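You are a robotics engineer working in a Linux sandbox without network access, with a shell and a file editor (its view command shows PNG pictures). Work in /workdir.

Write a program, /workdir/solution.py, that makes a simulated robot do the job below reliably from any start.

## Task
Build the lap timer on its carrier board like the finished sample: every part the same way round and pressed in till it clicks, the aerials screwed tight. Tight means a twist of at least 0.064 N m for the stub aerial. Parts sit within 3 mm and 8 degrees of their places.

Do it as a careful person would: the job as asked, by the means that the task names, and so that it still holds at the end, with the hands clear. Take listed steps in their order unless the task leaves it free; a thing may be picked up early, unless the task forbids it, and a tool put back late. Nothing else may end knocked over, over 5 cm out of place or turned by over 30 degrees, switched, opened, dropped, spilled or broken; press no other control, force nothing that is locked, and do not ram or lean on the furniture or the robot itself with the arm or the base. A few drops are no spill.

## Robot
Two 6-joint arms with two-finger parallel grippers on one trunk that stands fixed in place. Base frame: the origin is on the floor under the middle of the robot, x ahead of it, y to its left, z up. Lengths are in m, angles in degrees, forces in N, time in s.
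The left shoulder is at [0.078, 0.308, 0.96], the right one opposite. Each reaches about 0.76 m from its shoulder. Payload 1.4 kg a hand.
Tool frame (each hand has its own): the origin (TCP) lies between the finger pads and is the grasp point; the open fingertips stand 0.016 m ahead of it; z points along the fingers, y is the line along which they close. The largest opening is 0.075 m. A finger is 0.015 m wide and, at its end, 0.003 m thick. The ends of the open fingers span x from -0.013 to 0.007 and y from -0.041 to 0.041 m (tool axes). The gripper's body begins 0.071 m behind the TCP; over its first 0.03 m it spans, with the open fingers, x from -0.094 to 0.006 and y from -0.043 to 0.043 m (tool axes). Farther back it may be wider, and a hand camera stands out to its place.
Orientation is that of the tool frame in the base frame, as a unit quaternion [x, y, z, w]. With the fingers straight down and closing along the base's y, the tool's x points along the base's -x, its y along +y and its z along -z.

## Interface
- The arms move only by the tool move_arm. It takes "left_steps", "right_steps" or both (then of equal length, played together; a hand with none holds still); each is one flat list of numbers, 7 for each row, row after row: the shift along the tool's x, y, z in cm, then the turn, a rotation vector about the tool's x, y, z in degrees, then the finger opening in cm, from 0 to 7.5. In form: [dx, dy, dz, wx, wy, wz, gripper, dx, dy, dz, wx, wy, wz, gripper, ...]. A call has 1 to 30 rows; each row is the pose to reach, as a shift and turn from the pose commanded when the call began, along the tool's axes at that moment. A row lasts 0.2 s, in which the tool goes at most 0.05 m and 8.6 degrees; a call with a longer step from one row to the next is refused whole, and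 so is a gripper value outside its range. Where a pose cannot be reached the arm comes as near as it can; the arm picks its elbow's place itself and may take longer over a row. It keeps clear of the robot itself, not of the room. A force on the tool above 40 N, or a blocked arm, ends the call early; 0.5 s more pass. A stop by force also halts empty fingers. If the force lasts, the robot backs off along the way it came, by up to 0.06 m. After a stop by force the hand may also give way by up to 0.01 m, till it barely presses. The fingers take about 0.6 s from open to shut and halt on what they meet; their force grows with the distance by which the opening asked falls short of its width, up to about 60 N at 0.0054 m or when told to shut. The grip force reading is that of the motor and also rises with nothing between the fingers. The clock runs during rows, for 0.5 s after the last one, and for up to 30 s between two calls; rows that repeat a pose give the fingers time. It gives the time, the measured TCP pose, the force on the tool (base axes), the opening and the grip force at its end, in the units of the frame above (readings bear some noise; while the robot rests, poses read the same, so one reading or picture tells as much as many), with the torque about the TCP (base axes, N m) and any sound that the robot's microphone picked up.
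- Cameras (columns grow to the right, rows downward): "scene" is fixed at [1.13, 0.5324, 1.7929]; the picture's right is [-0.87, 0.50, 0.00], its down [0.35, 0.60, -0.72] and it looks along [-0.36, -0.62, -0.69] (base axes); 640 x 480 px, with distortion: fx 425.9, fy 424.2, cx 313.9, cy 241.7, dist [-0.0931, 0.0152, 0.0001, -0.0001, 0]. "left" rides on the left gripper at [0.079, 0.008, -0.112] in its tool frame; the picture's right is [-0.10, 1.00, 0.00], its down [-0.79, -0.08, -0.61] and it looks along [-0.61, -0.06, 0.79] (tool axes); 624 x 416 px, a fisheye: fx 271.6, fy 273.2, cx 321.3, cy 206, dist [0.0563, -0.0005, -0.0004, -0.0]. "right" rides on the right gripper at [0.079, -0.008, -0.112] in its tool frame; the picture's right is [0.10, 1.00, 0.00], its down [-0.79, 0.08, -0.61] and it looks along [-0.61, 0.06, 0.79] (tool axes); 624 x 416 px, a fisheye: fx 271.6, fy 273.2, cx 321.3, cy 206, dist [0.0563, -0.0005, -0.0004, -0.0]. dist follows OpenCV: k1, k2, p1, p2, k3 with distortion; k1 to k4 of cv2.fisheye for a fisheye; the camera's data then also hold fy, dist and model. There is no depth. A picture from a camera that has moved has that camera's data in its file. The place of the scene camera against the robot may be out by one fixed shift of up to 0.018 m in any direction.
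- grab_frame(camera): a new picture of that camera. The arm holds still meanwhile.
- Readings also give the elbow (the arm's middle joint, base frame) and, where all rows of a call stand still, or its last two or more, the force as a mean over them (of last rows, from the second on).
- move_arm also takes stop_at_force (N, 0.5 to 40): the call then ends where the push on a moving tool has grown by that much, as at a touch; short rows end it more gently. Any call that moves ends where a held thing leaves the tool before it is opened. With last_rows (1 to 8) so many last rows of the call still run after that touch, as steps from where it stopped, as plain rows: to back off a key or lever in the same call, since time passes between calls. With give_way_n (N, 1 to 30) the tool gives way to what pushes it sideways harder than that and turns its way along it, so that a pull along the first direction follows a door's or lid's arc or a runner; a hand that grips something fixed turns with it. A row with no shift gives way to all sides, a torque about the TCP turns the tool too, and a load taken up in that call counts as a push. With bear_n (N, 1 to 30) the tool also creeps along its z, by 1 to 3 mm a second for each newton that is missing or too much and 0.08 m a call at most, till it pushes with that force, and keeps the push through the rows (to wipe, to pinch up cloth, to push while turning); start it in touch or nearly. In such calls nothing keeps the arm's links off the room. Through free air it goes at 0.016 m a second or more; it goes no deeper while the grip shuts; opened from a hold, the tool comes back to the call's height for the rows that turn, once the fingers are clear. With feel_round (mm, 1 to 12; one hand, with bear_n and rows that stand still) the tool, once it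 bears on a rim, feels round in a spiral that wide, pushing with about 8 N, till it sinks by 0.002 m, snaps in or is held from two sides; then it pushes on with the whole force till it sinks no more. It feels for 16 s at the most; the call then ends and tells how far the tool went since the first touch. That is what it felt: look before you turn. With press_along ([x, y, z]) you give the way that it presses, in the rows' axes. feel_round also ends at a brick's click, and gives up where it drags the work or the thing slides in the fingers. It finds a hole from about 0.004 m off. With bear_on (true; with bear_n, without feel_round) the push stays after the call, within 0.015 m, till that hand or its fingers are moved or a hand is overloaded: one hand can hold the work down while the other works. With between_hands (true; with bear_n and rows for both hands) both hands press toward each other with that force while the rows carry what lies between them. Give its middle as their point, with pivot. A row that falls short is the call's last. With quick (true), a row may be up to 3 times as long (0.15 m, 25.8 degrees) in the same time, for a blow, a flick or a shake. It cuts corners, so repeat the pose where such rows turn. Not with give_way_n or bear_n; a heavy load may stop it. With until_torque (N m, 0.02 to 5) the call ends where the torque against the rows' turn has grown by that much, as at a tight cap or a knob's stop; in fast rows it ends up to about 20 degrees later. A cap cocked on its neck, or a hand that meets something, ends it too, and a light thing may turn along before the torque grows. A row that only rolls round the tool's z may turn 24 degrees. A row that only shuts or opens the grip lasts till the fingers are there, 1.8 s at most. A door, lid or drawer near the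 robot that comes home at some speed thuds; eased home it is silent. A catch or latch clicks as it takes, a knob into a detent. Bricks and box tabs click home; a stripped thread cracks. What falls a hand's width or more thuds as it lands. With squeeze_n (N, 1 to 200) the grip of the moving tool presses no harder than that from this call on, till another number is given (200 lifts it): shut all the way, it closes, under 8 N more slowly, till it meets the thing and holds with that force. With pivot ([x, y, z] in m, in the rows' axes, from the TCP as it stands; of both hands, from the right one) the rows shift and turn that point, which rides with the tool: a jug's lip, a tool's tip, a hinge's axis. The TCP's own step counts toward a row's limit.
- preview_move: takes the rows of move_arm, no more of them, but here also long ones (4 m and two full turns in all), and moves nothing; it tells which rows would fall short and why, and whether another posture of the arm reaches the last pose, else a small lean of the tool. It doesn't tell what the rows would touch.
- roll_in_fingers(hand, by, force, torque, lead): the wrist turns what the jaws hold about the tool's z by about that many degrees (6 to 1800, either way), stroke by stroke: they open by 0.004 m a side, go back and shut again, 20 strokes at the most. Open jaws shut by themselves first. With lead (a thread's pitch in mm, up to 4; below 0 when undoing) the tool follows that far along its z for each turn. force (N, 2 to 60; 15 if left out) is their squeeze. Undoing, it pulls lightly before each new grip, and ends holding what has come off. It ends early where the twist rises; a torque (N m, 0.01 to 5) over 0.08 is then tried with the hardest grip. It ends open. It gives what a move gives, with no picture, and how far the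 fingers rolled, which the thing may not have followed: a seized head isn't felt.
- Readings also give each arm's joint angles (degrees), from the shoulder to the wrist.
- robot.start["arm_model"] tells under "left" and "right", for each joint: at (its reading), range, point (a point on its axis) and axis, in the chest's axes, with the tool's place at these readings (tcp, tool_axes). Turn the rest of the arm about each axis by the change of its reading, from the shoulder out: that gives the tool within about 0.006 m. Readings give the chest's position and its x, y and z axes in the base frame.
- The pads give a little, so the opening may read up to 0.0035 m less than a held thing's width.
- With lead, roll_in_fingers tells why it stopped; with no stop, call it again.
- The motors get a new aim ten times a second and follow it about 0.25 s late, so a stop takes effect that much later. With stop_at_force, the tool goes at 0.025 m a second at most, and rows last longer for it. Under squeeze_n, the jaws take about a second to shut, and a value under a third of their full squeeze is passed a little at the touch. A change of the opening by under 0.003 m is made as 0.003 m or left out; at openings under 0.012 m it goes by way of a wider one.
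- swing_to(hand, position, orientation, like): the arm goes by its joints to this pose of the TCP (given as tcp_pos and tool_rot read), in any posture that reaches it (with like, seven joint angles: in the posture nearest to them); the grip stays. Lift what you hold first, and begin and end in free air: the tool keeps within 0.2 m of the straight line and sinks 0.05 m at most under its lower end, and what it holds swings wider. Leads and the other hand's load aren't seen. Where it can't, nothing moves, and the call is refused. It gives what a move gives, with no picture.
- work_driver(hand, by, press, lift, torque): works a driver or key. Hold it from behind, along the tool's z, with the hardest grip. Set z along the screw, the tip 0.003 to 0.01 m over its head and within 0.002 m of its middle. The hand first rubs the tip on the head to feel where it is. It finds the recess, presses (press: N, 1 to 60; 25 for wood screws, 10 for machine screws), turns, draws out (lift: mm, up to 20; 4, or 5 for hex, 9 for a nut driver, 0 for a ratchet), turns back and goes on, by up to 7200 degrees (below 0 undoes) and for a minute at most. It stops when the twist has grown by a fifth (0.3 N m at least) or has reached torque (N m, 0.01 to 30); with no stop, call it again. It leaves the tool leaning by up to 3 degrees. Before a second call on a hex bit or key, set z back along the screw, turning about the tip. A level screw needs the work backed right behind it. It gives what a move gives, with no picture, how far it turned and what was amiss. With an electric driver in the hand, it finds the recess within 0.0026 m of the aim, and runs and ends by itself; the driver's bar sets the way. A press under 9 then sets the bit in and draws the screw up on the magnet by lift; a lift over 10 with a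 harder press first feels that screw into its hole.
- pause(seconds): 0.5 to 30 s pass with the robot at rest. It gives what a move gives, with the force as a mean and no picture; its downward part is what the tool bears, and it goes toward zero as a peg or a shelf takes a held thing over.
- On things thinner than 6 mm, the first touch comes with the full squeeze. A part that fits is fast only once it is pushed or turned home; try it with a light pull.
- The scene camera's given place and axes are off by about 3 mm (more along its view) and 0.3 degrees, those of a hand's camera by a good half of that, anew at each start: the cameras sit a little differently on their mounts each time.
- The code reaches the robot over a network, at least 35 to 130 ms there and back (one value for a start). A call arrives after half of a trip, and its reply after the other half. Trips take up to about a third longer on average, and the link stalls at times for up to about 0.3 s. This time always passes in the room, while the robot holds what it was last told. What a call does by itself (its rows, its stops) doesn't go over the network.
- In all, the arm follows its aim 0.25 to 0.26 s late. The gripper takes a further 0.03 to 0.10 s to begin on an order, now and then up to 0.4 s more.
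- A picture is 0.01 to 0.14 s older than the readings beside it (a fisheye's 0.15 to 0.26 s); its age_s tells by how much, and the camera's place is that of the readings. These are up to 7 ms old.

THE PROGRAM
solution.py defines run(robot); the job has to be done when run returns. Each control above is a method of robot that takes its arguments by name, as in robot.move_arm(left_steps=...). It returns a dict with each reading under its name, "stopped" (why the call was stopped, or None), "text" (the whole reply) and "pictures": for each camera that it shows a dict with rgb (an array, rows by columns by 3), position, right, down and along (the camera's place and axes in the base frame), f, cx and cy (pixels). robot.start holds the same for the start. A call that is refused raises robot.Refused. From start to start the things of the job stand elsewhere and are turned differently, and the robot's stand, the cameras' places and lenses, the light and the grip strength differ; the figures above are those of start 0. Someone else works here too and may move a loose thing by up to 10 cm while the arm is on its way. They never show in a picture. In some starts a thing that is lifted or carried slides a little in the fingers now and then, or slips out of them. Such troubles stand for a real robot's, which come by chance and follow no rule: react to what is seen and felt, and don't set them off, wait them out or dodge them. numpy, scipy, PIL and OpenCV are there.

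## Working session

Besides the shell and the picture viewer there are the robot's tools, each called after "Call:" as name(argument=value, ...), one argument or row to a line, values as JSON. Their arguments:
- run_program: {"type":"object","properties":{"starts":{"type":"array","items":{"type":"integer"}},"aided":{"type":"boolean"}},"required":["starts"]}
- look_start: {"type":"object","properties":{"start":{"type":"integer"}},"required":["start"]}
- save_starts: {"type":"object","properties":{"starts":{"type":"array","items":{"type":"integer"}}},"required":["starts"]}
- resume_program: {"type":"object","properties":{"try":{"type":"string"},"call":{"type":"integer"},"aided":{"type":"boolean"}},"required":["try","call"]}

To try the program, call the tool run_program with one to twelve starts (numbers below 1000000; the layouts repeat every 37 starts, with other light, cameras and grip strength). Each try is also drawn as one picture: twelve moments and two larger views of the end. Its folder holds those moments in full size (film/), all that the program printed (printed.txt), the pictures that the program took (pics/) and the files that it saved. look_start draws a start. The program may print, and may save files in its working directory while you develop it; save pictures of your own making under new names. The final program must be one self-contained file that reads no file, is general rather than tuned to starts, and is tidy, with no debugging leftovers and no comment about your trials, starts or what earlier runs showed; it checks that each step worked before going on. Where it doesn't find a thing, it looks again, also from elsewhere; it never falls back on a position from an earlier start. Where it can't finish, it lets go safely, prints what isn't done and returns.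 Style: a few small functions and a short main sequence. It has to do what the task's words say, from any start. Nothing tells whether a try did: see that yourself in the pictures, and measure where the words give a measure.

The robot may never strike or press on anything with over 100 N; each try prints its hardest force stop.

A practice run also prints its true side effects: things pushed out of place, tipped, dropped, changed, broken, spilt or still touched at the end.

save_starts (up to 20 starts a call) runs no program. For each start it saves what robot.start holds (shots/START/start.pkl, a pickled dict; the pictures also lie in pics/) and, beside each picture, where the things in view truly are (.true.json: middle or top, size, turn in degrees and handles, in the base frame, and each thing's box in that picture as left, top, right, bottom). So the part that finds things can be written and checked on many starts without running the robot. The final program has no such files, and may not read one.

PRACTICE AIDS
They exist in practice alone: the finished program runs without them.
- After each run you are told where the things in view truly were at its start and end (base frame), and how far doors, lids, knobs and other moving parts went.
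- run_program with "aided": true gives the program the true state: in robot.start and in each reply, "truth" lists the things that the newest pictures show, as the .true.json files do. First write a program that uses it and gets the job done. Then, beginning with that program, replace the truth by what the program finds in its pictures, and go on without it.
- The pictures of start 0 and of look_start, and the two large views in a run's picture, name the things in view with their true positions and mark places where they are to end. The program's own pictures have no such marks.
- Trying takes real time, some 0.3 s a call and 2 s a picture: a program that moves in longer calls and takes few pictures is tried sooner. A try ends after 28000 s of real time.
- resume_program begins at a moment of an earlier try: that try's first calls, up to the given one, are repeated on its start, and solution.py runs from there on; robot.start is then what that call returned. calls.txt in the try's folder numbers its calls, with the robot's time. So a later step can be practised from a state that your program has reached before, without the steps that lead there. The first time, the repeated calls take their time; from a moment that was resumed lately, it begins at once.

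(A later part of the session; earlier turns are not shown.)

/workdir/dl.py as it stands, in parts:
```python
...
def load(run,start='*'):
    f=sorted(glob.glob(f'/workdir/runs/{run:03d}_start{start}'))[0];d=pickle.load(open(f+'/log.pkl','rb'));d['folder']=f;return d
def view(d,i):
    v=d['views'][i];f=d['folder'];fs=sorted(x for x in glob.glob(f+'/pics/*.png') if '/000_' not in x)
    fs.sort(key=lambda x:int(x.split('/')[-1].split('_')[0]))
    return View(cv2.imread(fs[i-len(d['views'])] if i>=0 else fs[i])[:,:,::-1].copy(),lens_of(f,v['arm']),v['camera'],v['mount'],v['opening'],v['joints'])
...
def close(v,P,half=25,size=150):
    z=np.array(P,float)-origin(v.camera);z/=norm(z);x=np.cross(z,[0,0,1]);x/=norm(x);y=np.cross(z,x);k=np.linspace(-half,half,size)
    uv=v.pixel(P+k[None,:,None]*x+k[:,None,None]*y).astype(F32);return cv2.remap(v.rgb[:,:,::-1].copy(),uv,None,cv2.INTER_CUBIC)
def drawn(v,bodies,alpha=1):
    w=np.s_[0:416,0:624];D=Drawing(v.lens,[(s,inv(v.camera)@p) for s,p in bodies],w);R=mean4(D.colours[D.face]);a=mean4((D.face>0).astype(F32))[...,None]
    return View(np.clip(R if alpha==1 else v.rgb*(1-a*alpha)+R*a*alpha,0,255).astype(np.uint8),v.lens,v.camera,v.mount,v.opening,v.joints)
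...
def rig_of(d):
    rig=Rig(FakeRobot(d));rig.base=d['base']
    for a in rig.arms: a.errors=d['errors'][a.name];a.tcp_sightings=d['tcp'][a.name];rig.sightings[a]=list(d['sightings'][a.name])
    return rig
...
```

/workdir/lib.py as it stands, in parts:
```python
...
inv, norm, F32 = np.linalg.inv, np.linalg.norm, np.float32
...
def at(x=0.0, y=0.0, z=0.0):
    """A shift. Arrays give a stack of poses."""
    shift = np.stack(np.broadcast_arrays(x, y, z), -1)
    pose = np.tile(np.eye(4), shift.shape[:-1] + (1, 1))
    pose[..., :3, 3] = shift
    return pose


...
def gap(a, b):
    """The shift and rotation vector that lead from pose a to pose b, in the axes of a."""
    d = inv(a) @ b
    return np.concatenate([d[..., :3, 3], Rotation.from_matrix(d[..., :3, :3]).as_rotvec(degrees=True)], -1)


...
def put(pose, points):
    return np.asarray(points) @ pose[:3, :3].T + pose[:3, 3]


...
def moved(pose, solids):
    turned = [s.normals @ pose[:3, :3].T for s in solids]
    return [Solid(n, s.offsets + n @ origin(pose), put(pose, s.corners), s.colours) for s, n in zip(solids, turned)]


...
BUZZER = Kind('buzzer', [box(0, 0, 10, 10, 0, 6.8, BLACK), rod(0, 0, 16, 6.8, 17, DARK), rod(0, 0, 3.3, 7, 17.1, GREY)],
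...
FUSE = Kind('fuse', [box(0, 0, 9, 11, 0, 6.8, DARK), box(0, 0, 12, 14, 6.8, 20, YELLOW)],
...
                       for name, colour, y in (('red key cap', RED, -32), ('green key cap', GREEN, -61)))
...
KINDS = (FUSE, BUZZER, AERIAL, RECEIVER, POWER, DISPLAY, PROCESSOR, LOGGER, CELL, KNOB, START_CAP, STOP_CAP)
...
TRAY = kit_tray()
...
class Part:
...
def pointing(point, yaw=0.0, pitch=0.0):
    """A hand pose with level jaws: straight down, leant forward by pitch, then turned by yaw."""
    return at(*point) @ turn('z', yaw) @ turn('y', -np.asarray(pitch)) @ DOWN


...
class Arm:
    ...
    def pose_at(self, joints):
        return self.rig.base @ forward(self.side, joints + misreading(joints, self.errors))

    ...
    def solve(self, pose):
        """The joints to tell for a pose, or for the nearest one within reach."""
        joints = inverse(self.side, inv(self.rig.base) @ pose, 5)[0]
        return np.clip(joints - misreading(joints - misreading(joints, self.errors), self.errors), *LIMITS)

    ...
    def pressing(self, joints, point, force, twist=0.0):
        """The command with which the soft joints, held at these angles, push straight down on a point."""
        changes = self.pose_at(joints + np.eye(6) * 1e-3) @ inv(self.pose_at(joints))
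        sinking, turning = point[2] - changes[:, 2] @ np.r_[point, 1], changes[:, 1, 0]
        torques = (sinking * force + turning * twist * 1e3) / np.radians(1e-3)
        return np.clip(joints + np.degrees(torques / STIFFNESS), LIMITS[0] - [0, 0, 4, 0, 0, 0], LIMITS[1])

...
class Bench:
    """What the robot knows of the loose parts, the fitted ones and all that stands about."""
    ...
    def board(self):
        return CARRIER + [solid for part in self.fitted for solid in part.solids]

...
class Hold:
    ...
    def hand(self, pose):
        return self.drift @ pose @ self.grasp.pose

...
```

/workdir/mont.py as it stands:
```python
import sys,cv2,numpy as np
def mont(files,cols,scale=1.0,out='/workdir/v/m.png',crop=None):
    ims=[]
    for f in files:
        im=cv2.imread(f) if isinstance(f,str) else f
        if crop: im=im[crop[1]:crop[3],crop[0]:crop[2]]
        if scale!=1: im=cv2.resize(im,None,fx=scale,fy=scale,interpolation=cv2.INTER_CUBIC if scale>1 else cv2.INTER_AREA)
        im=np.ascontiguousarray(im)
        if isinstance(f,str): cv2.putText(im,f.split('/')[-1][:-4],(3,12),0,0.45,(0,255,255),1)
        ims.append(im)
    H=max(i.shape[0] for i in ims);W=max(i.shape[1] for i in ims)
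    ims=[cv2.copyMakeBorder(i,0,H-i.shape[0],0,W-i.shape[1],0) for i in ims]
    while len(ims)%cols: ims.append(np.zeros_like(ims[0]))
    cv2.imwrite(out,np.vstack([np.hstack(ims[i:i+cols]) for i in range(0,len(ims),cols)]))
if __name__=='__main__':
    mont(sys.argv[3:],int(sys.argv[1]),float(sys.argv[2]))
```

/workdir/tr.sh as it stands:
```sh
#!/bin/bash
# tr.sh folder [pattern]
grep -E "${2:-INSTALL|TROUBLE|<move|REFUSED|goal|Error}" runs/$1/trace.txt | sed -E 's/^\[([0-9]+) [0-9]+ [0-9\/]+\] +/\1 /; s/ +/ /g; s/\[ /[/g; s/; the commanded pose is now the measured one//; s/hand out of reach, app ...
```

```bash
cd /workdir && export OMP_NUM_THREADS=1 OPENBLAS_NUM_THREADS=1; ./tr.sh 022_start2 ' take| AT |settle|scan v2[0-9]' 120 | head -24; echo; ./tr.sh 022_start21 ' take| AT |settle|locate|scan v(19|2[0-9])' 130 | sed -n '1,30p'; ./tr.sh 022_start21 ' AT ' 100 | tail -19
python - <<'E'
from dl import *
d=load(22,34);rig=rig_of(d);a=rig.arms[0]
for p,pt in ((20,(30,-81,7)),(37,(58,-54,7)),(43,(30,81,7)),(54,(58,-54,7))):
    q=a.solve(pointing(pt,0,p)@at(z=-14));c=a.pressing(q,np.array(pt),26);print(p,c-q,gap(a.pose_at(q),a.pose_at(c)),norm(gap(a.pose_at(q),a.pose_at(c))[:3]))
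E
```

```text
43 take fuse [-101.2 -470.1 -1.6] yaw -121 tilt 90 q0.73 right p0 y59 l0 cost 13.8
47 settle [-0.9 0.2 -2.1] -> [-0.3 0.3 -0.8] F [0.9 -0.3 1.9]
50 taken w13.0 slip [0.9 -0.2 -0.1 0.3 -0.5 0.1]
57 scan v22 [-103. -370. 4.4] ['fuse [-104.9 -370.3 4.4] yaw -146 tilt 90 q0.61', 'power module [-158.7 -416.1 1.2] yaw 
57 take fuse [-104.9 -370.3 4.4] yaw -146 tilt 90 q0.61 right p-35 y-146 l0 cost 5.5
60 settle [-0.6 0.5 -0.7] -> [-0.6 0.5 -0.7] F [-0.2 -2.2 0.3]
63 taken w12.6 slip [-0.9 -0.1 -1.3 0. 1.2 -0.1]
65 AT [-1.4 2.3 17.4 -0.1 -0.9 0.6] F [-0.3 -1. 1.3] slip [-0.8 -0.2 -1.6 0.2 1.8 -0.1]
68 AT [-1. 1.4 6.4 -0.2 1. -0.1] F [-1.1 -1.6 2.7] slip [-1.1 -0.3 -1.7 -0.2 0.4 0.3]
73 AT [-1.2 1.5 6.3 -0.2 1. 0.7] F [-0.7 -0.7 5.7] slip [-1. -0.3 -1.9 -0.2 0.6 0.1]
78 AT [0.8 1.5 6.4 -0.5 0.3 0.8] F [-0.8 -0.2 6.7] slip [-1. -0.3 -1.9 -0.2 1.1 0.1]
81 AT [1.3 -0.3 -0. -0.4 1.6 1.2] F [-0.7 -4.8 2.4] slip [-1.2 0.1 -1.2 0.1 0.3 -0.2]
85 take buzzer [-141.8 -483.8 0.9] yaw 80 tilt 0 q0.77 right p0 y-100 l0 cost 1.2
90 settle [-9.2 5. -15.8] -> [-0.1 0.6 -0.3] F [-0.7 0. 1.8]
93 taken w14.4 slip [1.4 -0.1 -0.2 0.4 -3.5 -0.1]
95 AT [-7.1 1.1 12.4 -1.1 1.3 1.5] F [-1. -0.8 -0.1] slip [1.4 -0.1 0. -0.3 -2.5 0.3]
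98 AT [-5.1 2.3 7.5 -1. 2.1 1.6] F [8.9 5.1 4.6] slip [0.7 -0.1 1. -0.3 -2.2 0.1]
103 AT [-6.2 2.1 7. -1.6 2.3 2.1] F [-3.9 -0.6 5.6] slip [0.8 -0.2 0.9 -0.8 -2. 0.2]
108 AT [-6.8 2.3 6.6 -1.1 3.1 1.8] F [4.4 2.8 6.5] slip [1.1 -0.2 0.5 -1. -1.3 0.1]
113 AT [-5.4 1.1 6.8 -2.3 4.5 2. ] F [-5.7 -1.2 5.3] slip [1. -0.2 0.7 0. -2.3 0.2]
118 AT [3.9 -0.3 6.5 -0.8 1.8 2. ] F [0.1 0.2 4.4] slip [1.2 -0.2 0.4 -0.3 -1.7 0.3]
123 AT [2.3 -1.2 6.8 -2.6 1.8 2. ] F [-2.3 -0.8 4.9] slip [1.2 -0.2 0.6 -0.4 -2.9 0.5]
128 AT [2.2 -1.4 7.1 -1.2 1.3 1.9] F [-10.1 -5.2 5.5] slip [1. -0.3 0.8 -0.7 -2.6 0.7]
133 AT [-0.8 -1.8 6.5 -0.4 2.7 1.3] F [-0.8 -0.7 5.7] slip [1.1 -0.2 0.6 -0.1 -1.4 0.2]

43 scan v19 [-121.6 -483.8 -1.6] ['logger [-114.1 -418.9 4.9] yaw 43 tilt 0 q0.78', 'fuse [-103.1 -496.1 -0.3] yaw -6 tilt 87 q0.6
43 take fuse [-103.1 -496.1 -0.3] yaw -6 tilt 87 q0.65 right p3 y-5 l10 cost 14.3
45 locate v20 m0.07 moved [2.9 1.5 0.4 0.5 1.4 -0.8] reg [11. 0.1 8.3 -0.8 -0.9 0.2]
47 scan v21 [-62. -229.1 8. ] ['buzzer [-61.1 -229.2 7.8] yaw 90 tilt 10 q0.78']
47 take buzzer [-61.1 -229.2 7.8] yaw 90 tilt 10 q0.78 right p24 y105 l-10 cost 3.8
49 locate v22 m0.93 moved [1.4 -2.5 -1.9 -0.9 5.2 0.7] reg [0.3 4.3 -1.2 -0.3 -0.1 0.3]
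51 settle [0.5 -0.7 -1.7] -> [0.2 -0.4 -0.6] F [-2.6 -0.1 1.1]
58 scan v23 [27. -153.7 -0.1] ['video receiver [27. -153.8 -0.1] yaw -57 tilt 0 q0.58']
58 take video receiver [27. -153.8 -0.1] yaw -57 tilt 0 q0.58 right p20 y-57 l0 cost 2.0
60 locate v24 m0.78 moved [2.2 0.2 -2.3 -0.5 -0.6 0.9] reg [-1.1 -4.6 0.4 -0. -0.6 -0.2]
65 settle [-2.9 -0.3 -4.9] -> [-0.4 -0.2 -2.4] F [5.9 2.5 0.7]
68 locate v25 m0.82 moved [1.1 -1.3 -2.1 -1. -0.8 0.3] reg [-1.9 -4.3 1.7 0. -0.6 -0.3]
68 taken w22.8 slip [0.4 -0.1 -2.6 0.2 1.3 0.2]
70 locate v26 m0.92 moved [-1.3 -0. 0.4 0.6 2.5 0.3] reg [-0.8 -3.1 0.6 0.1 -0.6 -0.1]
70 AT [1. -4. 22.5 0.6 1.6 0.1] F [2.1 1.3 0.7] slip [0.3 0.2 -1.8 0.9 -1.2 0.3]
73 locate v27 m0.88 moved [-0.6 -0. 0.5 0.1 -1. 0. ] reg [0.9 -2.5 2. 0.1 -0.6 0.1]
73 AT [-0.2 -0.9 6.8 0. -0.9 0.2] F [4.4 3.2 2.2] slip [-0.5 0.3 -1.1 1. -0.2 0.3]
76 locate v28 m0.85 moved [0.7 0. -0.2 -0.1 -1. -0.2] reg [1.8 -2.7 1.6 0.1 -0.6 -0. ]
76 AT [0.6 -0.2 0.9 0.3 -2. -0. ] F [-7.4 -3.7 -1.2] slip [-0.3 0.2 -1.5 0.8 0.8 0.2]
80 scan v29 [-162.6 -323.9 1.5] ['video receiver [-168.5 -323.9 2.4] yaw -80 tilt 11 q0.58']
80 take video receiver [-168.5 -323.9 2.4] yaw -80 tilt 11 q0.58 right p34 y-80 l-2 cost 5.0
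82 locate v30 m0.89 moved [5.8 1. -2.8 -7.1 -3. -2.5] reg [3. -2.6 -0.1 0.2 -0.3 -0.2]
83 settle [-0.5 0.5 -1.1] -> [-0.5 0.5 -1.1] F [-1.8 -1.5 0.5]
86 locate v31 m0.95 moved [0.2 -1.8 -0.5 -2.6 1.1 -0.3] reg None
86 taken w22.8 slip [0.2 -0.5 -1.3 -1.2 2.4 0.7]
88 locate v32 m0.89 moved [0.8 0. -0.1 -0. -0.8 0.3] reg [0.5 -1.7 0.7 0.2 -0.6 0.3]
88 AT [2.1 -2.5 20.7 0.1 -1.7 0.3] F [8.8 8.9 -0.9] slip [0.4 -0.4 -1.9 -1.1 3.2 0.9]
91 locate v33 m0.89 moved [-1.1 -0.1 0. 0.2 0.7 -0.3] reg [1.3 -2.9 1.1 0. -0.4 0.1]
91 AT [0.3 -0.6 6.6 0.2 0.5 -0.2] F [9.6 9.3 1. ] slip [-0.1 -0.4 -1.2 -1.2 2.5 0.6]
94 locate v34 m0.84 moved [0. -0.2 0.1 0.2 -0.5 0.6] reg [2.1 -3.4 1.8 0. -0.4 -0.1]
170 AT [-1.3 -0.6 -9. -0.4 2.6 0.5] F [-0.6 -1.6 3.1] slip [0.9 -0.3 -1. -0.6 2.5 0.3]
188 AT [-0.9 3.9 19.6 0.5 0.7 -0.3] F [1.2 0.4 0.2] slip [2.6 -0.5 -1.3 -0.6 -2.1 -1. ]
191 AT [-0.7 3. 13.5 1.4 0.3 0.3] F [6. -1.7 3.1] slip [2.6 -0.5 -0.3 -0.6 -3.4 -0.5]
196 AT [-0. 0.4 3.5 2.5 0.6 0.1] F [-4.6 2.3 0.7] slip [1.9 -0.6 -0.8 -0.8 -6.6 -0.3]
199 AT [-0.1 0.1 1.3 0.6 0.8 0.3] F [-10.8 5.7 3. ] slip [2.3 -0.6 -0.4 -0.9 -6.9 -0.3]
212 AT [-2.7 -0.5 18.1 -0. 0.1 -0.9] F [-3.8 1.9 -1.1] slip [2.4 -0.6 -2.5 -0.4 0.7 -1.1]
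215 AT [-0.3 2. 7.6 0.3 -0.6 0.3] F [6. -3.7 1.7] slip [-0.2 -0.4 0.4 0.1 -0.2 -0.7]
218 AT [0. 2.2 1.6 0.7 -0.4 0.4] F [-6.2 3.6 1.1] slip [-0.2 -0.3 1. 0.1 -1.9 -0.8]
260 AT [-10.1 -1.5 1. -1.5 2. 0.2] F [4.2 4.3 1.5] slip [-2.6 -0.4 -2.2 0.1 -2. -0.1]
263 AT [-9.4 -2.3 0.8 -1.2 2.8 0.4] F [-4.5 -2. 5.8] slip [-2.8 -0.5 -2.6 0. -1.9 -0. ]
268 AT [-9.1 -2.8 0.8 -1.2 3.7 0.2] F [0.5 2.5 7.1] slip [-2.9 -0.4 -2.7 0.1 -1.7 -0.2]
273 AT [-8.6 -3.4 1.2 -2.5 3.7 0.3] F [0.9 2.6 7.8] slip [-2.9 -0.4 -2.6 0.1 -2.2 -0.1]
278 AT [-8.6 -3.4 1.3 -2.4 5. 0.1] F [0.3 3.6 8.4] slip [-2.9 -0.4 -2.7 0.2 -2.1 -0.1]
283 AT [-8.5 -3.4 1.3 -2.5 5.5 0. ] F [-7.4 -4.4 6.8] slip [-2.9 -0.4 -2.7 0.1 -1.9 -0.2]
288 AT [-8.1 -4.2 1.5 -2.6 6.3 0.1] F [-14.6 -7.8 8.3] slip [-2.9 -0.5 -2.8 -0. -1.6 -0.1]
293 AT [-7.9 -4.6 1.6 -3.8 5.9 -0.3] F [-0.3 3. 8.9] slip [-2.8 -0.4 -2.8 0.1 -2.1 -0.1]
298 AT [-7.9 -4.6 1.6 -3.5 7.5 -0. ] F [1.1 5.2 8.4] slip [-2.9 -0.3 -2.9 0.1 -1.6 -0.1]
303 AT [9. 2.7 3.5 -10.2 5.1 -0.6] F [1. 3.7 7.4] slip [-2.3 -0.5 -1. -0. -2. 0. ]
308 AT [28.6 19.3 -3.2 9.8 1.1 0.7] F [2.8 3.4 4.6] slip [-3. -0.3 -2.5 -0.2 -1.6 -0.2]
20 [ 0.   10.57  5.72  8.18 -0.84 -0.23] [130.69 -27.21  73.83   5.78  23.46  -2.46] 152.5540045815343
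37 [-0.   11.18  6.61 16.39 -3.1  -0.  ] [203.08 -44.73  25.6    6.55  32.77  -6.17] 209.51384007214455
43 [ 0.   11.71  6.88 17.62 -6.1  -0.  ] [212.41 -75.17  23.31   9.97  32.82 -12.13] 226.52168913581926
54 [ 0.   11.13  6.97 25.04 -4.15 -0.  ] [241.63 -61.65 -50.74   5.7   40.9  -11.52] 254.4770663196054
```

```bash
cd /workdir && export OMP_NUM_THREADS=1 OPENBLAS_NUM_THREADS=1; cat >> dl.py <<'E'
def parts_of(L): return [Part(KINDS[k],p,q) for k,p,q in L]
def bench_of(d,i):
    v=d['views'][i];b=Bench.__new__(Bench);b.loose,b.fitted=parts_of(v['loose']),parts_of(v['fitted']);b.tray=moved(at(*v['tray']),TRAY);b.carrier=v.get('carrier',np.eye(4));b.failures=[];return b
def fitpics(d,fits,half=22,size=130):
    ims=[]
    for f in fits:
        v=view(d,f['view']);k=KINDS[f['kind']];m=put(f['pose'],[0,0,k.size[2]/2]);b=bench_of(d,f['view']);h=half*max(k.size)/24 if half<30 else half
        im=np.vstack([close(v,m,h,size),close(drawn(v,[(k.solids,f['pose']),(b.board(),np.eye(4)),(v.hand[:4],v.tool)]),m,h,size)])
        cv2.putText(im,f"{d['folder'].split('start')[-1]}.{f['view']} m{f['match']:.2f}",(1,10),0,.38,(255,255,0),1);ims.append(im)
    return ims
E
python - <<'E'
from dl import *
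ims=[]
for st in (1,2,21,34):
    d=load(22,st);F=[f for f in d['fits'] if KINDS[f['kind']] is BUZZER];ims+=fitpics(d,F[:4] if st!=21 else F)
d=load(22,21);ims+=fitpics(d,[f for f in d['fits'] if KINDS[f['kind']] in(KNOB,START_CAP,STOP_CAP)][:6])
d=load(22,1);ims+=fitpics(d,[f for f in d['fits'] if KINDS[f['kind']] is FUSE][2:5])
mont(ims,11)
E
```

```text
(no output)
```

View /workdir/v/m.png

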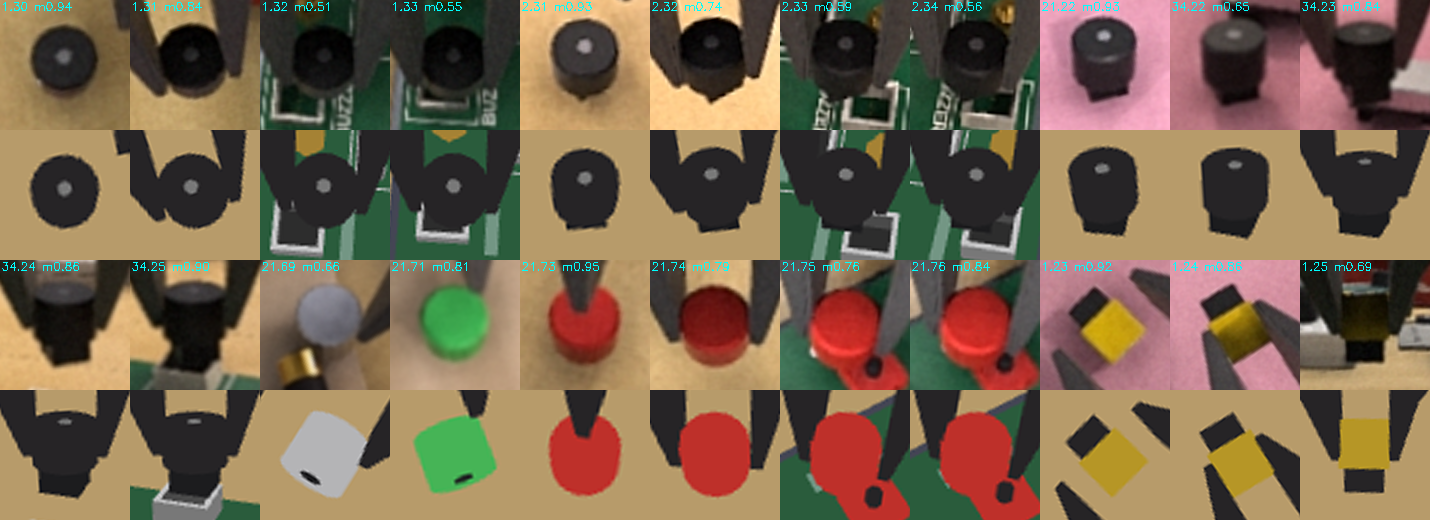

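```bash
cd /workdir && ls && wc -l src/*.py dev/*.py *.py && cat src/a_geometry.py src/b_models.py
```

```text
__pycache__
ba.py
bmodel.py
boards.json
build.py
common_dev.py
core.py
dev
dl.py
dv.py
ev.py
fits.pkl
lib.py
mont.py
old
pics
pl.py
pm0.py
runs
sh.py
shots
solution.py
src
start0
survey.pkl
t1.py
t2.py
t3.py
t4.py
t5.py
tr.sh
trace.txt
v
vis.py
   118 src/a_geometry.py
   140 src/b_models.py
   291 src/c_vision.py
   238 src/d_detect.py
   290 src/e_arm.py
   150 src/f_plan.py
    72 src/g_bench.py
   145 src/h_job.py
    77 dev/hooks.py
    10 dev/survey.py
    12 dev/x1.py
    33 ba.py
    23 bmodel.py
     6 build.py
    26 common_dev.py
   171 core.py
    49 dl.py
    19 dv.py
    31 ev.py
  1444 lib.py
    16 mont.py
    41 pl.py
    40 pm0.py
     9 sh.py
  1537 solution.py
     9 t1.py
    13 t2.py
    20 t3.py
    12 t4.py
     3 t5.py
   153 vis.py
  5198 total
"""Builds the lap timer on its carrier board.

Lengths are in mm and angles in degrees. Poses are 4 x 4 matrices in the carrier's frame:
x away from the robot, y to its left, z up from the top of the carrier's circuit board.
"""
from dataclasses import dataclass
from functools import cached_property

import cv2
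import numpy as np
from scipy.ndimage import map_coordinates, maximum_filter1d
from scipy.optimize import least_squares
from scipy.spatial import ConvexHull
from scipy.spatial.transform import Rotation

cv2.setNumThreads(1)
inv, norm, F32 = np.linalg.inv, np.linalg.norm, np.float32


class Trouble(Exception):
    """A step did not work."""


# ---------------------------------------------------------------- poses and convex solids

def at(x=0.0, y=0.0, z=0.0):
    """A shift. Arrays give a stack of poses."""
    shift = np.stack(np.broadcast_arrays(x, y, z), -1)
    pose = np.tile(np.eye(4), shift.shape[:-1] + (1, 1))
    pose[..., :3, 3] = shift
    return pose


def turn(axis, angle):
    """A turn about 'x', 'y' or 'z'. Arrays give a stack of poses."""
    a, b = {'x': (1, 2), 'y': (2, 0), 'z': (0, 1)}[axis]
    angle = np.radians(angle)
    pose = np.tile(np.eye(4), np.shape(angle) + (1, 1))
    pose[..., a, a] = pose[..., b, b] = np.cos(angle)
    pose[..., b, a] = np.sin(angle)
    pose[..., a, b] = -np.sin(angle)
    return pose


def frame(axes, origin):
    pose = at(*origin)
    pose[:3, :3] = axes
    return pose


def step(change):
    """The pose of a shift and a rotation vector."""
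    return frame(Rotation.from_rotvec(change[3:], degrees=True).as_matrix(), change[:3])


def gap(a, b):
    """The shift and rotation vector that lead from pose a to pose b, in the axes of a."""
    d = inv(a) @ b
    return np.concatenate([d[..., :3, 3], Rotation.from_matrix(d[..., :3, :3]).as_rotvec(degrees=True)], -1)


def spread(*deviations, pose=np.eye(4)):
    """The inverse covariance of a body's steps, from the deviations along the axes of a pose on the body."""
    flow = gap(pose, np.array([step(d) for d in np.eye(6) * 1e-3]) @ pose).T * 1e3 / np.c_[list(deviations)]
    return flow.T @ flow


def put(pose, points):
    return np.asarray(points) @ pose[:3, :3].T + pose[:3, 3]


def origin(pose):
    return pose[..., :3, 3]


@dataclass(eq=False)
class Solid:
    """The points p with normals @ p <= offsets; each face has a colour."""
    normals: np.ndarray
    offsets: np.ndarray
    corners: np.ndarray
    colours: np.ndarray


def moved(pose, solids):
    turned = [s.normals @ pose[:3, :3].T for s in solids]
    return [Solid(n, s.offsets + n @ origin(pose), put(pose, s.corners), s.colours) for s, n in zip(solids, turned)]


def prism(outline, low, high, side, top=None, bottom=None):
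    edges = np.roll(outline, -1, 0) - outline
    out = edges[:, ::-1] * [1, -1] / norm(edges, axis=1, keepdims=True)
    normals = np.r_[[[0, 0, 1], [0, 0, -1]], np.pad(out, ((0, 0), (0, 1)))]
    offsets = np.r_[high, -low, (out * outline).sum(1)]
    if np.abs(edges).max() > 30:  # long edges bulge in a fisheye picture
        outline = np.concatenate([outline + edges * share for share in np.arange(0, 1, .1)])
    corners = np.concatenate([np.c_[outline, np.full(len(outline), z)] for z in (low, high)])
    return Solid(normals, offsets, corners, np.array([top or side, bottom or side] + [side] * len(out), F32))


def box(x, y, length, width, *rest, **colours):
    return prism(np.array([[1, 1], [-1, 1], [-1, -1], [1, -1]]) * [length / 2, width / 2] + [x, y], *rest, **colours)


def rod(x, y, diameter, *rest, sides=16, **colours):
    angles = (np.arange(sides) + .5) * 2 * np.pi / sides
    return prism(np.c_[np.cos(angles), np.sin(angles)] * diameter / 2 + [x, y], *rest, **colours)


def hull(points, colour):
    planes = np.unique(ConvexHull(points).equations.round(5), axis=0)
    return Solid(planes[:, :3], -planes[:, 3], np.array(points), np.array([colour] * len(planes), F32))


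def corners(solids):
    return np.concatenate([s.corners for s in solids])


# ---------------------------------------------------------------- the carrier, the bench, the parts, the hand

BLACK, DARK, GREY, SILVER, WHITE = (28, 28, 30), (38, 36, 38), (120, 120, 120), (180, 180, 182), (195, 195, 196)
RED, GREEN, GOLD, BOARD = (190, 48, 42), (70, 180, 86), (165, 130, 52), (42, 92, 60)
ORANGE, YELLOW, BRICK, MAROON = (204, 106, 55), (182, 150, 38), (135, 38, 30), (95, 16, 14)
PURPLE, NAVY, BLUE, STEEL = (88, 52, 135), (28, 52, 115), (66, 132, 175), (138, 136, 142)
WOOD, PINK, PLANK = (183, 155, 106), (197, 140, 158), (173, 149, 116)
CARRIER_HEIGHT = 767.6
BENCH = -7.6
ROWS = (-81, -27, 27, 81)


def socket(x, y, length, width, low=0.0):
    walls = [box(x + s * (length - 1.5) / 2, y, 1.5, width, low, low + 6.8, GREY, WHITE) for s in (1, -1)]
    walls += [box(x, y + s * (width - 1.5) / 2, length - 3, 1.5, low, low + 6.8, GREY, WHITE) for s in (1, -1)]
    for wall in walls:
        wall.colours[wall.normals[:, :2] @ (wall.corners.mean(0)[:2] - [x, y]) < -.5] = 74
    return walls + [box(x, y, length - 1.5, width - 1.5, low, low + .3, (45, 45, 45))]


def legend(x, y, length, width, colour=(115, 150, 132)):
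    return [box(x, y, length, width, 0, .05, colour)]


def bay(x, y, length, width, spacing, far, near):
    """The two sockets of a module and the print round them."""
    solids = socket(x + spacing, y, 8.05, far + 3.6) + socket(x - spacing, y, 8.05, near + 3.6)
    for s in (1, -1):
        solids += legend(x + s * (length + 3) / 2, y, .6, width + 3, WHITE)
        solids += legend(x, y + s * (width + 3) / 2, length + 3, .6, WHITE)
    return solids + legend(x, y, 4.5, min(width - 3, 29))


def carrier():
    solids = [box(0, 0, 140.6, 219.6, -2, 0, BOARD), box(0, 0, 146.3, 225.6, BENCH, -2, (68, 70, 84))]
    for y in ROWS:
        solids += bay(30, y, 28, 24, 10, 18, 11)
        solids += [rod(58, y, 11, 0, 5.9, GOLD, sides=6), rod(58, y, 5.5, 0, 10.8, GOLD, sides=10)]
    solids += bay(-32, 4, 48, 22, 19, 16, 10) + bay(-10, -44, 26, 40, 9, 26, 14) + bay(-10, -93, 24, 20, 8, 15, 9)
    solids += socket(58, 54, 12.6, 14.6) + socket(58, -54, 13.6, 13.6)
    for y, colour in ((-32, RED), (-61, GREEN)):
        solids += [box(-50, y, 11.8, 11.8, 0, 4.8, colour), rod(-50, y, 3.9, 0, 8.5, DARK, sides=8)]
    solids += [box(-50, -93, 12.8, 12.8, 0, 6.7, (100, 98, 108)), rod(-50, -93, 6, 0, 16, GREY, sides=10)]
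    for x in (-14, -50):
        solids += [box(x, 68, 19, 72, 0, 1.8, DARK), box(x, 33.6, 19, 3.2, 0, 13.8, DARK, RED),
                   box(x, 102.4, 19, 3.2, 0, 13.8, DARK),
                   box(x, 53.2, 2.3, 9.6, 0, 1.9, RED), box(x, 53.2, 9.6, 2.3, 0, 1.9, RED)]
        solids += [box(x + a, 68 + b, 2.7, 7.6, 0, 10.8, DARK) for a in (10.9, -10.9) for b in (23.7, -23.7)]
    solids += [rod(x, y, 6, 0, 1.5, GREY, sides=8) for x in (66, -66) for y in (105.5, -105.5)]
    for words in ((45, 54, 4, 15), (45, -54, 3.5, 19), (-62, -32, 5, 18), (-62, -61, 4.5, 19), (-64, -91, 5, 19),
                  (-66, 67, 4.5, 52)):
        solids += legend(*words)
    return solids


def module(length, width, spacing, far, near, colour, strip):
    """A module's two headers, its board and its white strip, which marks the +x end."""
    x, along, across = strip
    return [box(spacing, 0, 4.5, far, 0, 6.4, BLACK), box(-spacing, 0, 4.5, near, 0, 6.4, BLACK),
            box(0, 0, length, width, 6.4, 8, colour), box(x, 0, along, across, 6.4, 8.2, WHITE)]


@dataclass(eq=False)
class Kind:
    """A sort of part. Its origin is the middle of its underside; a cell's is its minus end."""
    name: str
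    solids: list
    seats: list       # its poses on the finished board
    size: tuple
    symmetry: int     # how many turns about z look and fit alike
    holds: tuple      # heights at which it may be gripped
    floor: float      # how low the fingertips may reach on it when it goes in
    rim: float        # how far over its seat it rests when it misses
    round: bool = True


LOGGER_SOCKETS = socket(8, 0, 8.05, 17.7, 8.1) + socket(-8, 0, 8.05, 11.7, 8.1)
FINS = [box(-3, y * 3.53, 17.2, 1.15, 8, 16, MAROON, BRICK) for y in range(-2, 3)]
RECEIVER = Kind('video receiver', module(28, 24, 10, 18, 11, BLACK, (11.66, 3.3, 20))
                + [box(-2.05, 0, 21.3, 22.1, 8, 15, SILVER), box(4.4, 0, 5, 17, 8, 15.1, ORANGE)],
                [at(30, y) for y in ROWS], (28, 24, 15), 1, (7.2,), .8, 6.8, False)
PROCESSOR = Kind('processor', module(48, 22, 19, 16, 10, BOARD, (19, 4.15, 16.4)) + LOGGER_SOCKETS
                 + [box(-20.1, 0, 6.8, 8.3, 8, 10.8, STEEL), box(.4, 0, 8.7, 8.7, 8, 9, BLACK)],
                 [at(-32, 4)], (48, 22, 14.9), 1, (7.2,), .8, 6.8, False)
LOGGER = Kind('logger', module(24, 22, 8, 15, 9, PURPLE, (9.3, 3.3, 18.7))
              + [box(-2.16, 0, 16.5, 20.8, 8, 13, STEEL), box(-2, 0, 11, 13.1, 8, 13.1, PURPLE)],
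              [at(-32, 4, 8.1)], (24, 22, 13), 1, (7.2,), .8, 6.8, False)
DISPLAY = Kind('display', module(26, 40, 9, 26, 14, NAVY, (10.6, 3.1, 28.5)) + [box(-2.3, 0, 20, 38.9, 8, 14, BLACK)],
               [at(-10, -44)], (26, 40, 14), 1, (7.2,), .8, 6.8, False)
POWER = Kind('power module', module(24, 20, 8, 15, 9, BRICK, (9.1, 3.3, 16.6)) + FINS + [box(-3, 0, 17.2, 14, 8, 10, MAROON)],
             [at(-10, -93)], (24, 20, 16), 1, (7.2,), .8, 6.8, False)
BUZZER = Kind('buzzer', [box(0, 0, 10, 10, 0, 6.8, BLACK), rod(0, 0, 16, 6.8, 17, DARK), rod(0, 0, 3.3, 7, 17.1, GREY)],
              [at(58, -54)], (16, 16, 17), 4, (13.7,), 7.5, 6.8)
FUSE = Kind('fuse', [box(0, 0, 9, 11, 0, 6.8, DARK), box(0, 0, 12, 14, 6.8, 20, YELLOW)],
            [at(58, 54)], (12, 14, 20), 2, (14.5,), 7.5, 6.8, False)
CELL = Kind('cell', [rod(0, 0, 18, 0, 53.9, BLUE), rod(0, 0, 18.1, 53.9, 64.2, RED), rod(0, 0, 7, 60, 65.5, SILVER)],
            [at(x, 100.5, 10.8) @ turn('x', 90) for x in (-14, -50)], (18, 18, 65), 24, (32.5,), -1, 12)
AERIAL = Kind('stub aerial', [rod(0, 0, 11.4, 0, 8.15, GOLD), rod(0, 0, 5.5, -.1, 5, BLACK),
                              rod(0, 0, 13, 8.15, 47.6, DARK), rod(0, 0, 7.5, 40, 50, DARK)],
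              [at(58, y, 5.9) for y in ROWS], (13, 13, 50), 24, (26, 37), 10, 4.9)
STOP_CAP, START_CAP = (Kind(name, [rod(0, 0, 15, 0, 11, colour), rod(0, 0, 4.4, -.1, 5, BLACK)],
                            [at(-50, y, 4.8)], (15, 15, 11), 24, (7,), -1, 3.7)
                       for name, colour, y in (('red key cap', RED, -32), ('green key cap', GREEN, -61)))
KNOB = Kind('menu knob', [rod(0, 0, 20, 0, 16, SILVER, (210, 210, 208)), rod(0, 0, 6.5, -.1, 5, BLACK)],
            [at(-50, -93, 8)], (20, 20, 16), 24, (9,), -1, 8)
KINDS = (FUSE, BUZZER, AERIAL, RECEIVER, POWER, DISPLAY, PROCESSOR, LOGGER, CELL, KNOB, START_CAP, STOP_CAP)


def kit_tray():
    solids = [box(-38, 234, 203, 168, BENCH, 2.4, PLANK)] + [rod(42, y, 5, 0, 8.4, SILVER) for y in (168, 212, 256, 300)]
    for x in (-16, -68):
        solids += [box(x, 234, 18.5, 64, 0, 4.4, PLANK)]
        solids += [box(x + a, 234 + b, 2.6, 8, 0, 13.4, PLANK) for a in (10.7, -10.7) for b in (24, -24)]
    return solids


CARRIER = carrier()
TABLE = box(20.5, -176, 400, 1050, -30, BENCH, (90, 60, 45), WOOD)
MAT = box(-76.7, -285, 125, 270, BENCH, -1.6, PINK)
TRAY = kit_tray()
SAMPLE = moved(at(96.4, -298.2), CARRIER + [s for k in KINDS for seat in k.seats for s in moved(seat, k.solids)])
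SIGN = [rod(168, -143, 72, BENCH, 2, DARK), box(170, -143, 30, 110, BENCH, 130, DARK)]
SCALE, DRONE = box(180, 250, 172, 152, BENCH, 8, DARK), box(200, -520, 190, 170, BENCH, 90, DARK)
FIXTURES = CARRIER + SAMPLE + SIGN + [SCALE, DRONE]

# Cross-sections of a finger from tip to root: tool z, front x, back x, thickness.
FINGER = np.array([(16, 5, -6, 3), (-13, 6.6, -30.7, 7), (-38, 7, -55, 17), (-48, 7, -95, 23), (-71, 7, -95, 24)])


def finger_rings(opening, side):
    return np.array([[(x, side * (opening / 2 + y), z) for x, y in ((front, .4), (front, t), (back, t), (back, .5))]
                     for z, front, back, t in FINGER])


def hand_solids(opening):
    rings = [finger_rings(opening, side) for side in (1, -1)]
    pieces = [hull(np.r_[r[i], r[i + 1]], DARK) for i in range(len(FINGER) - 1) for r in rings]
    return pieces + [box(-44, 0, 100, 86, -101, -69, DARK)]
```

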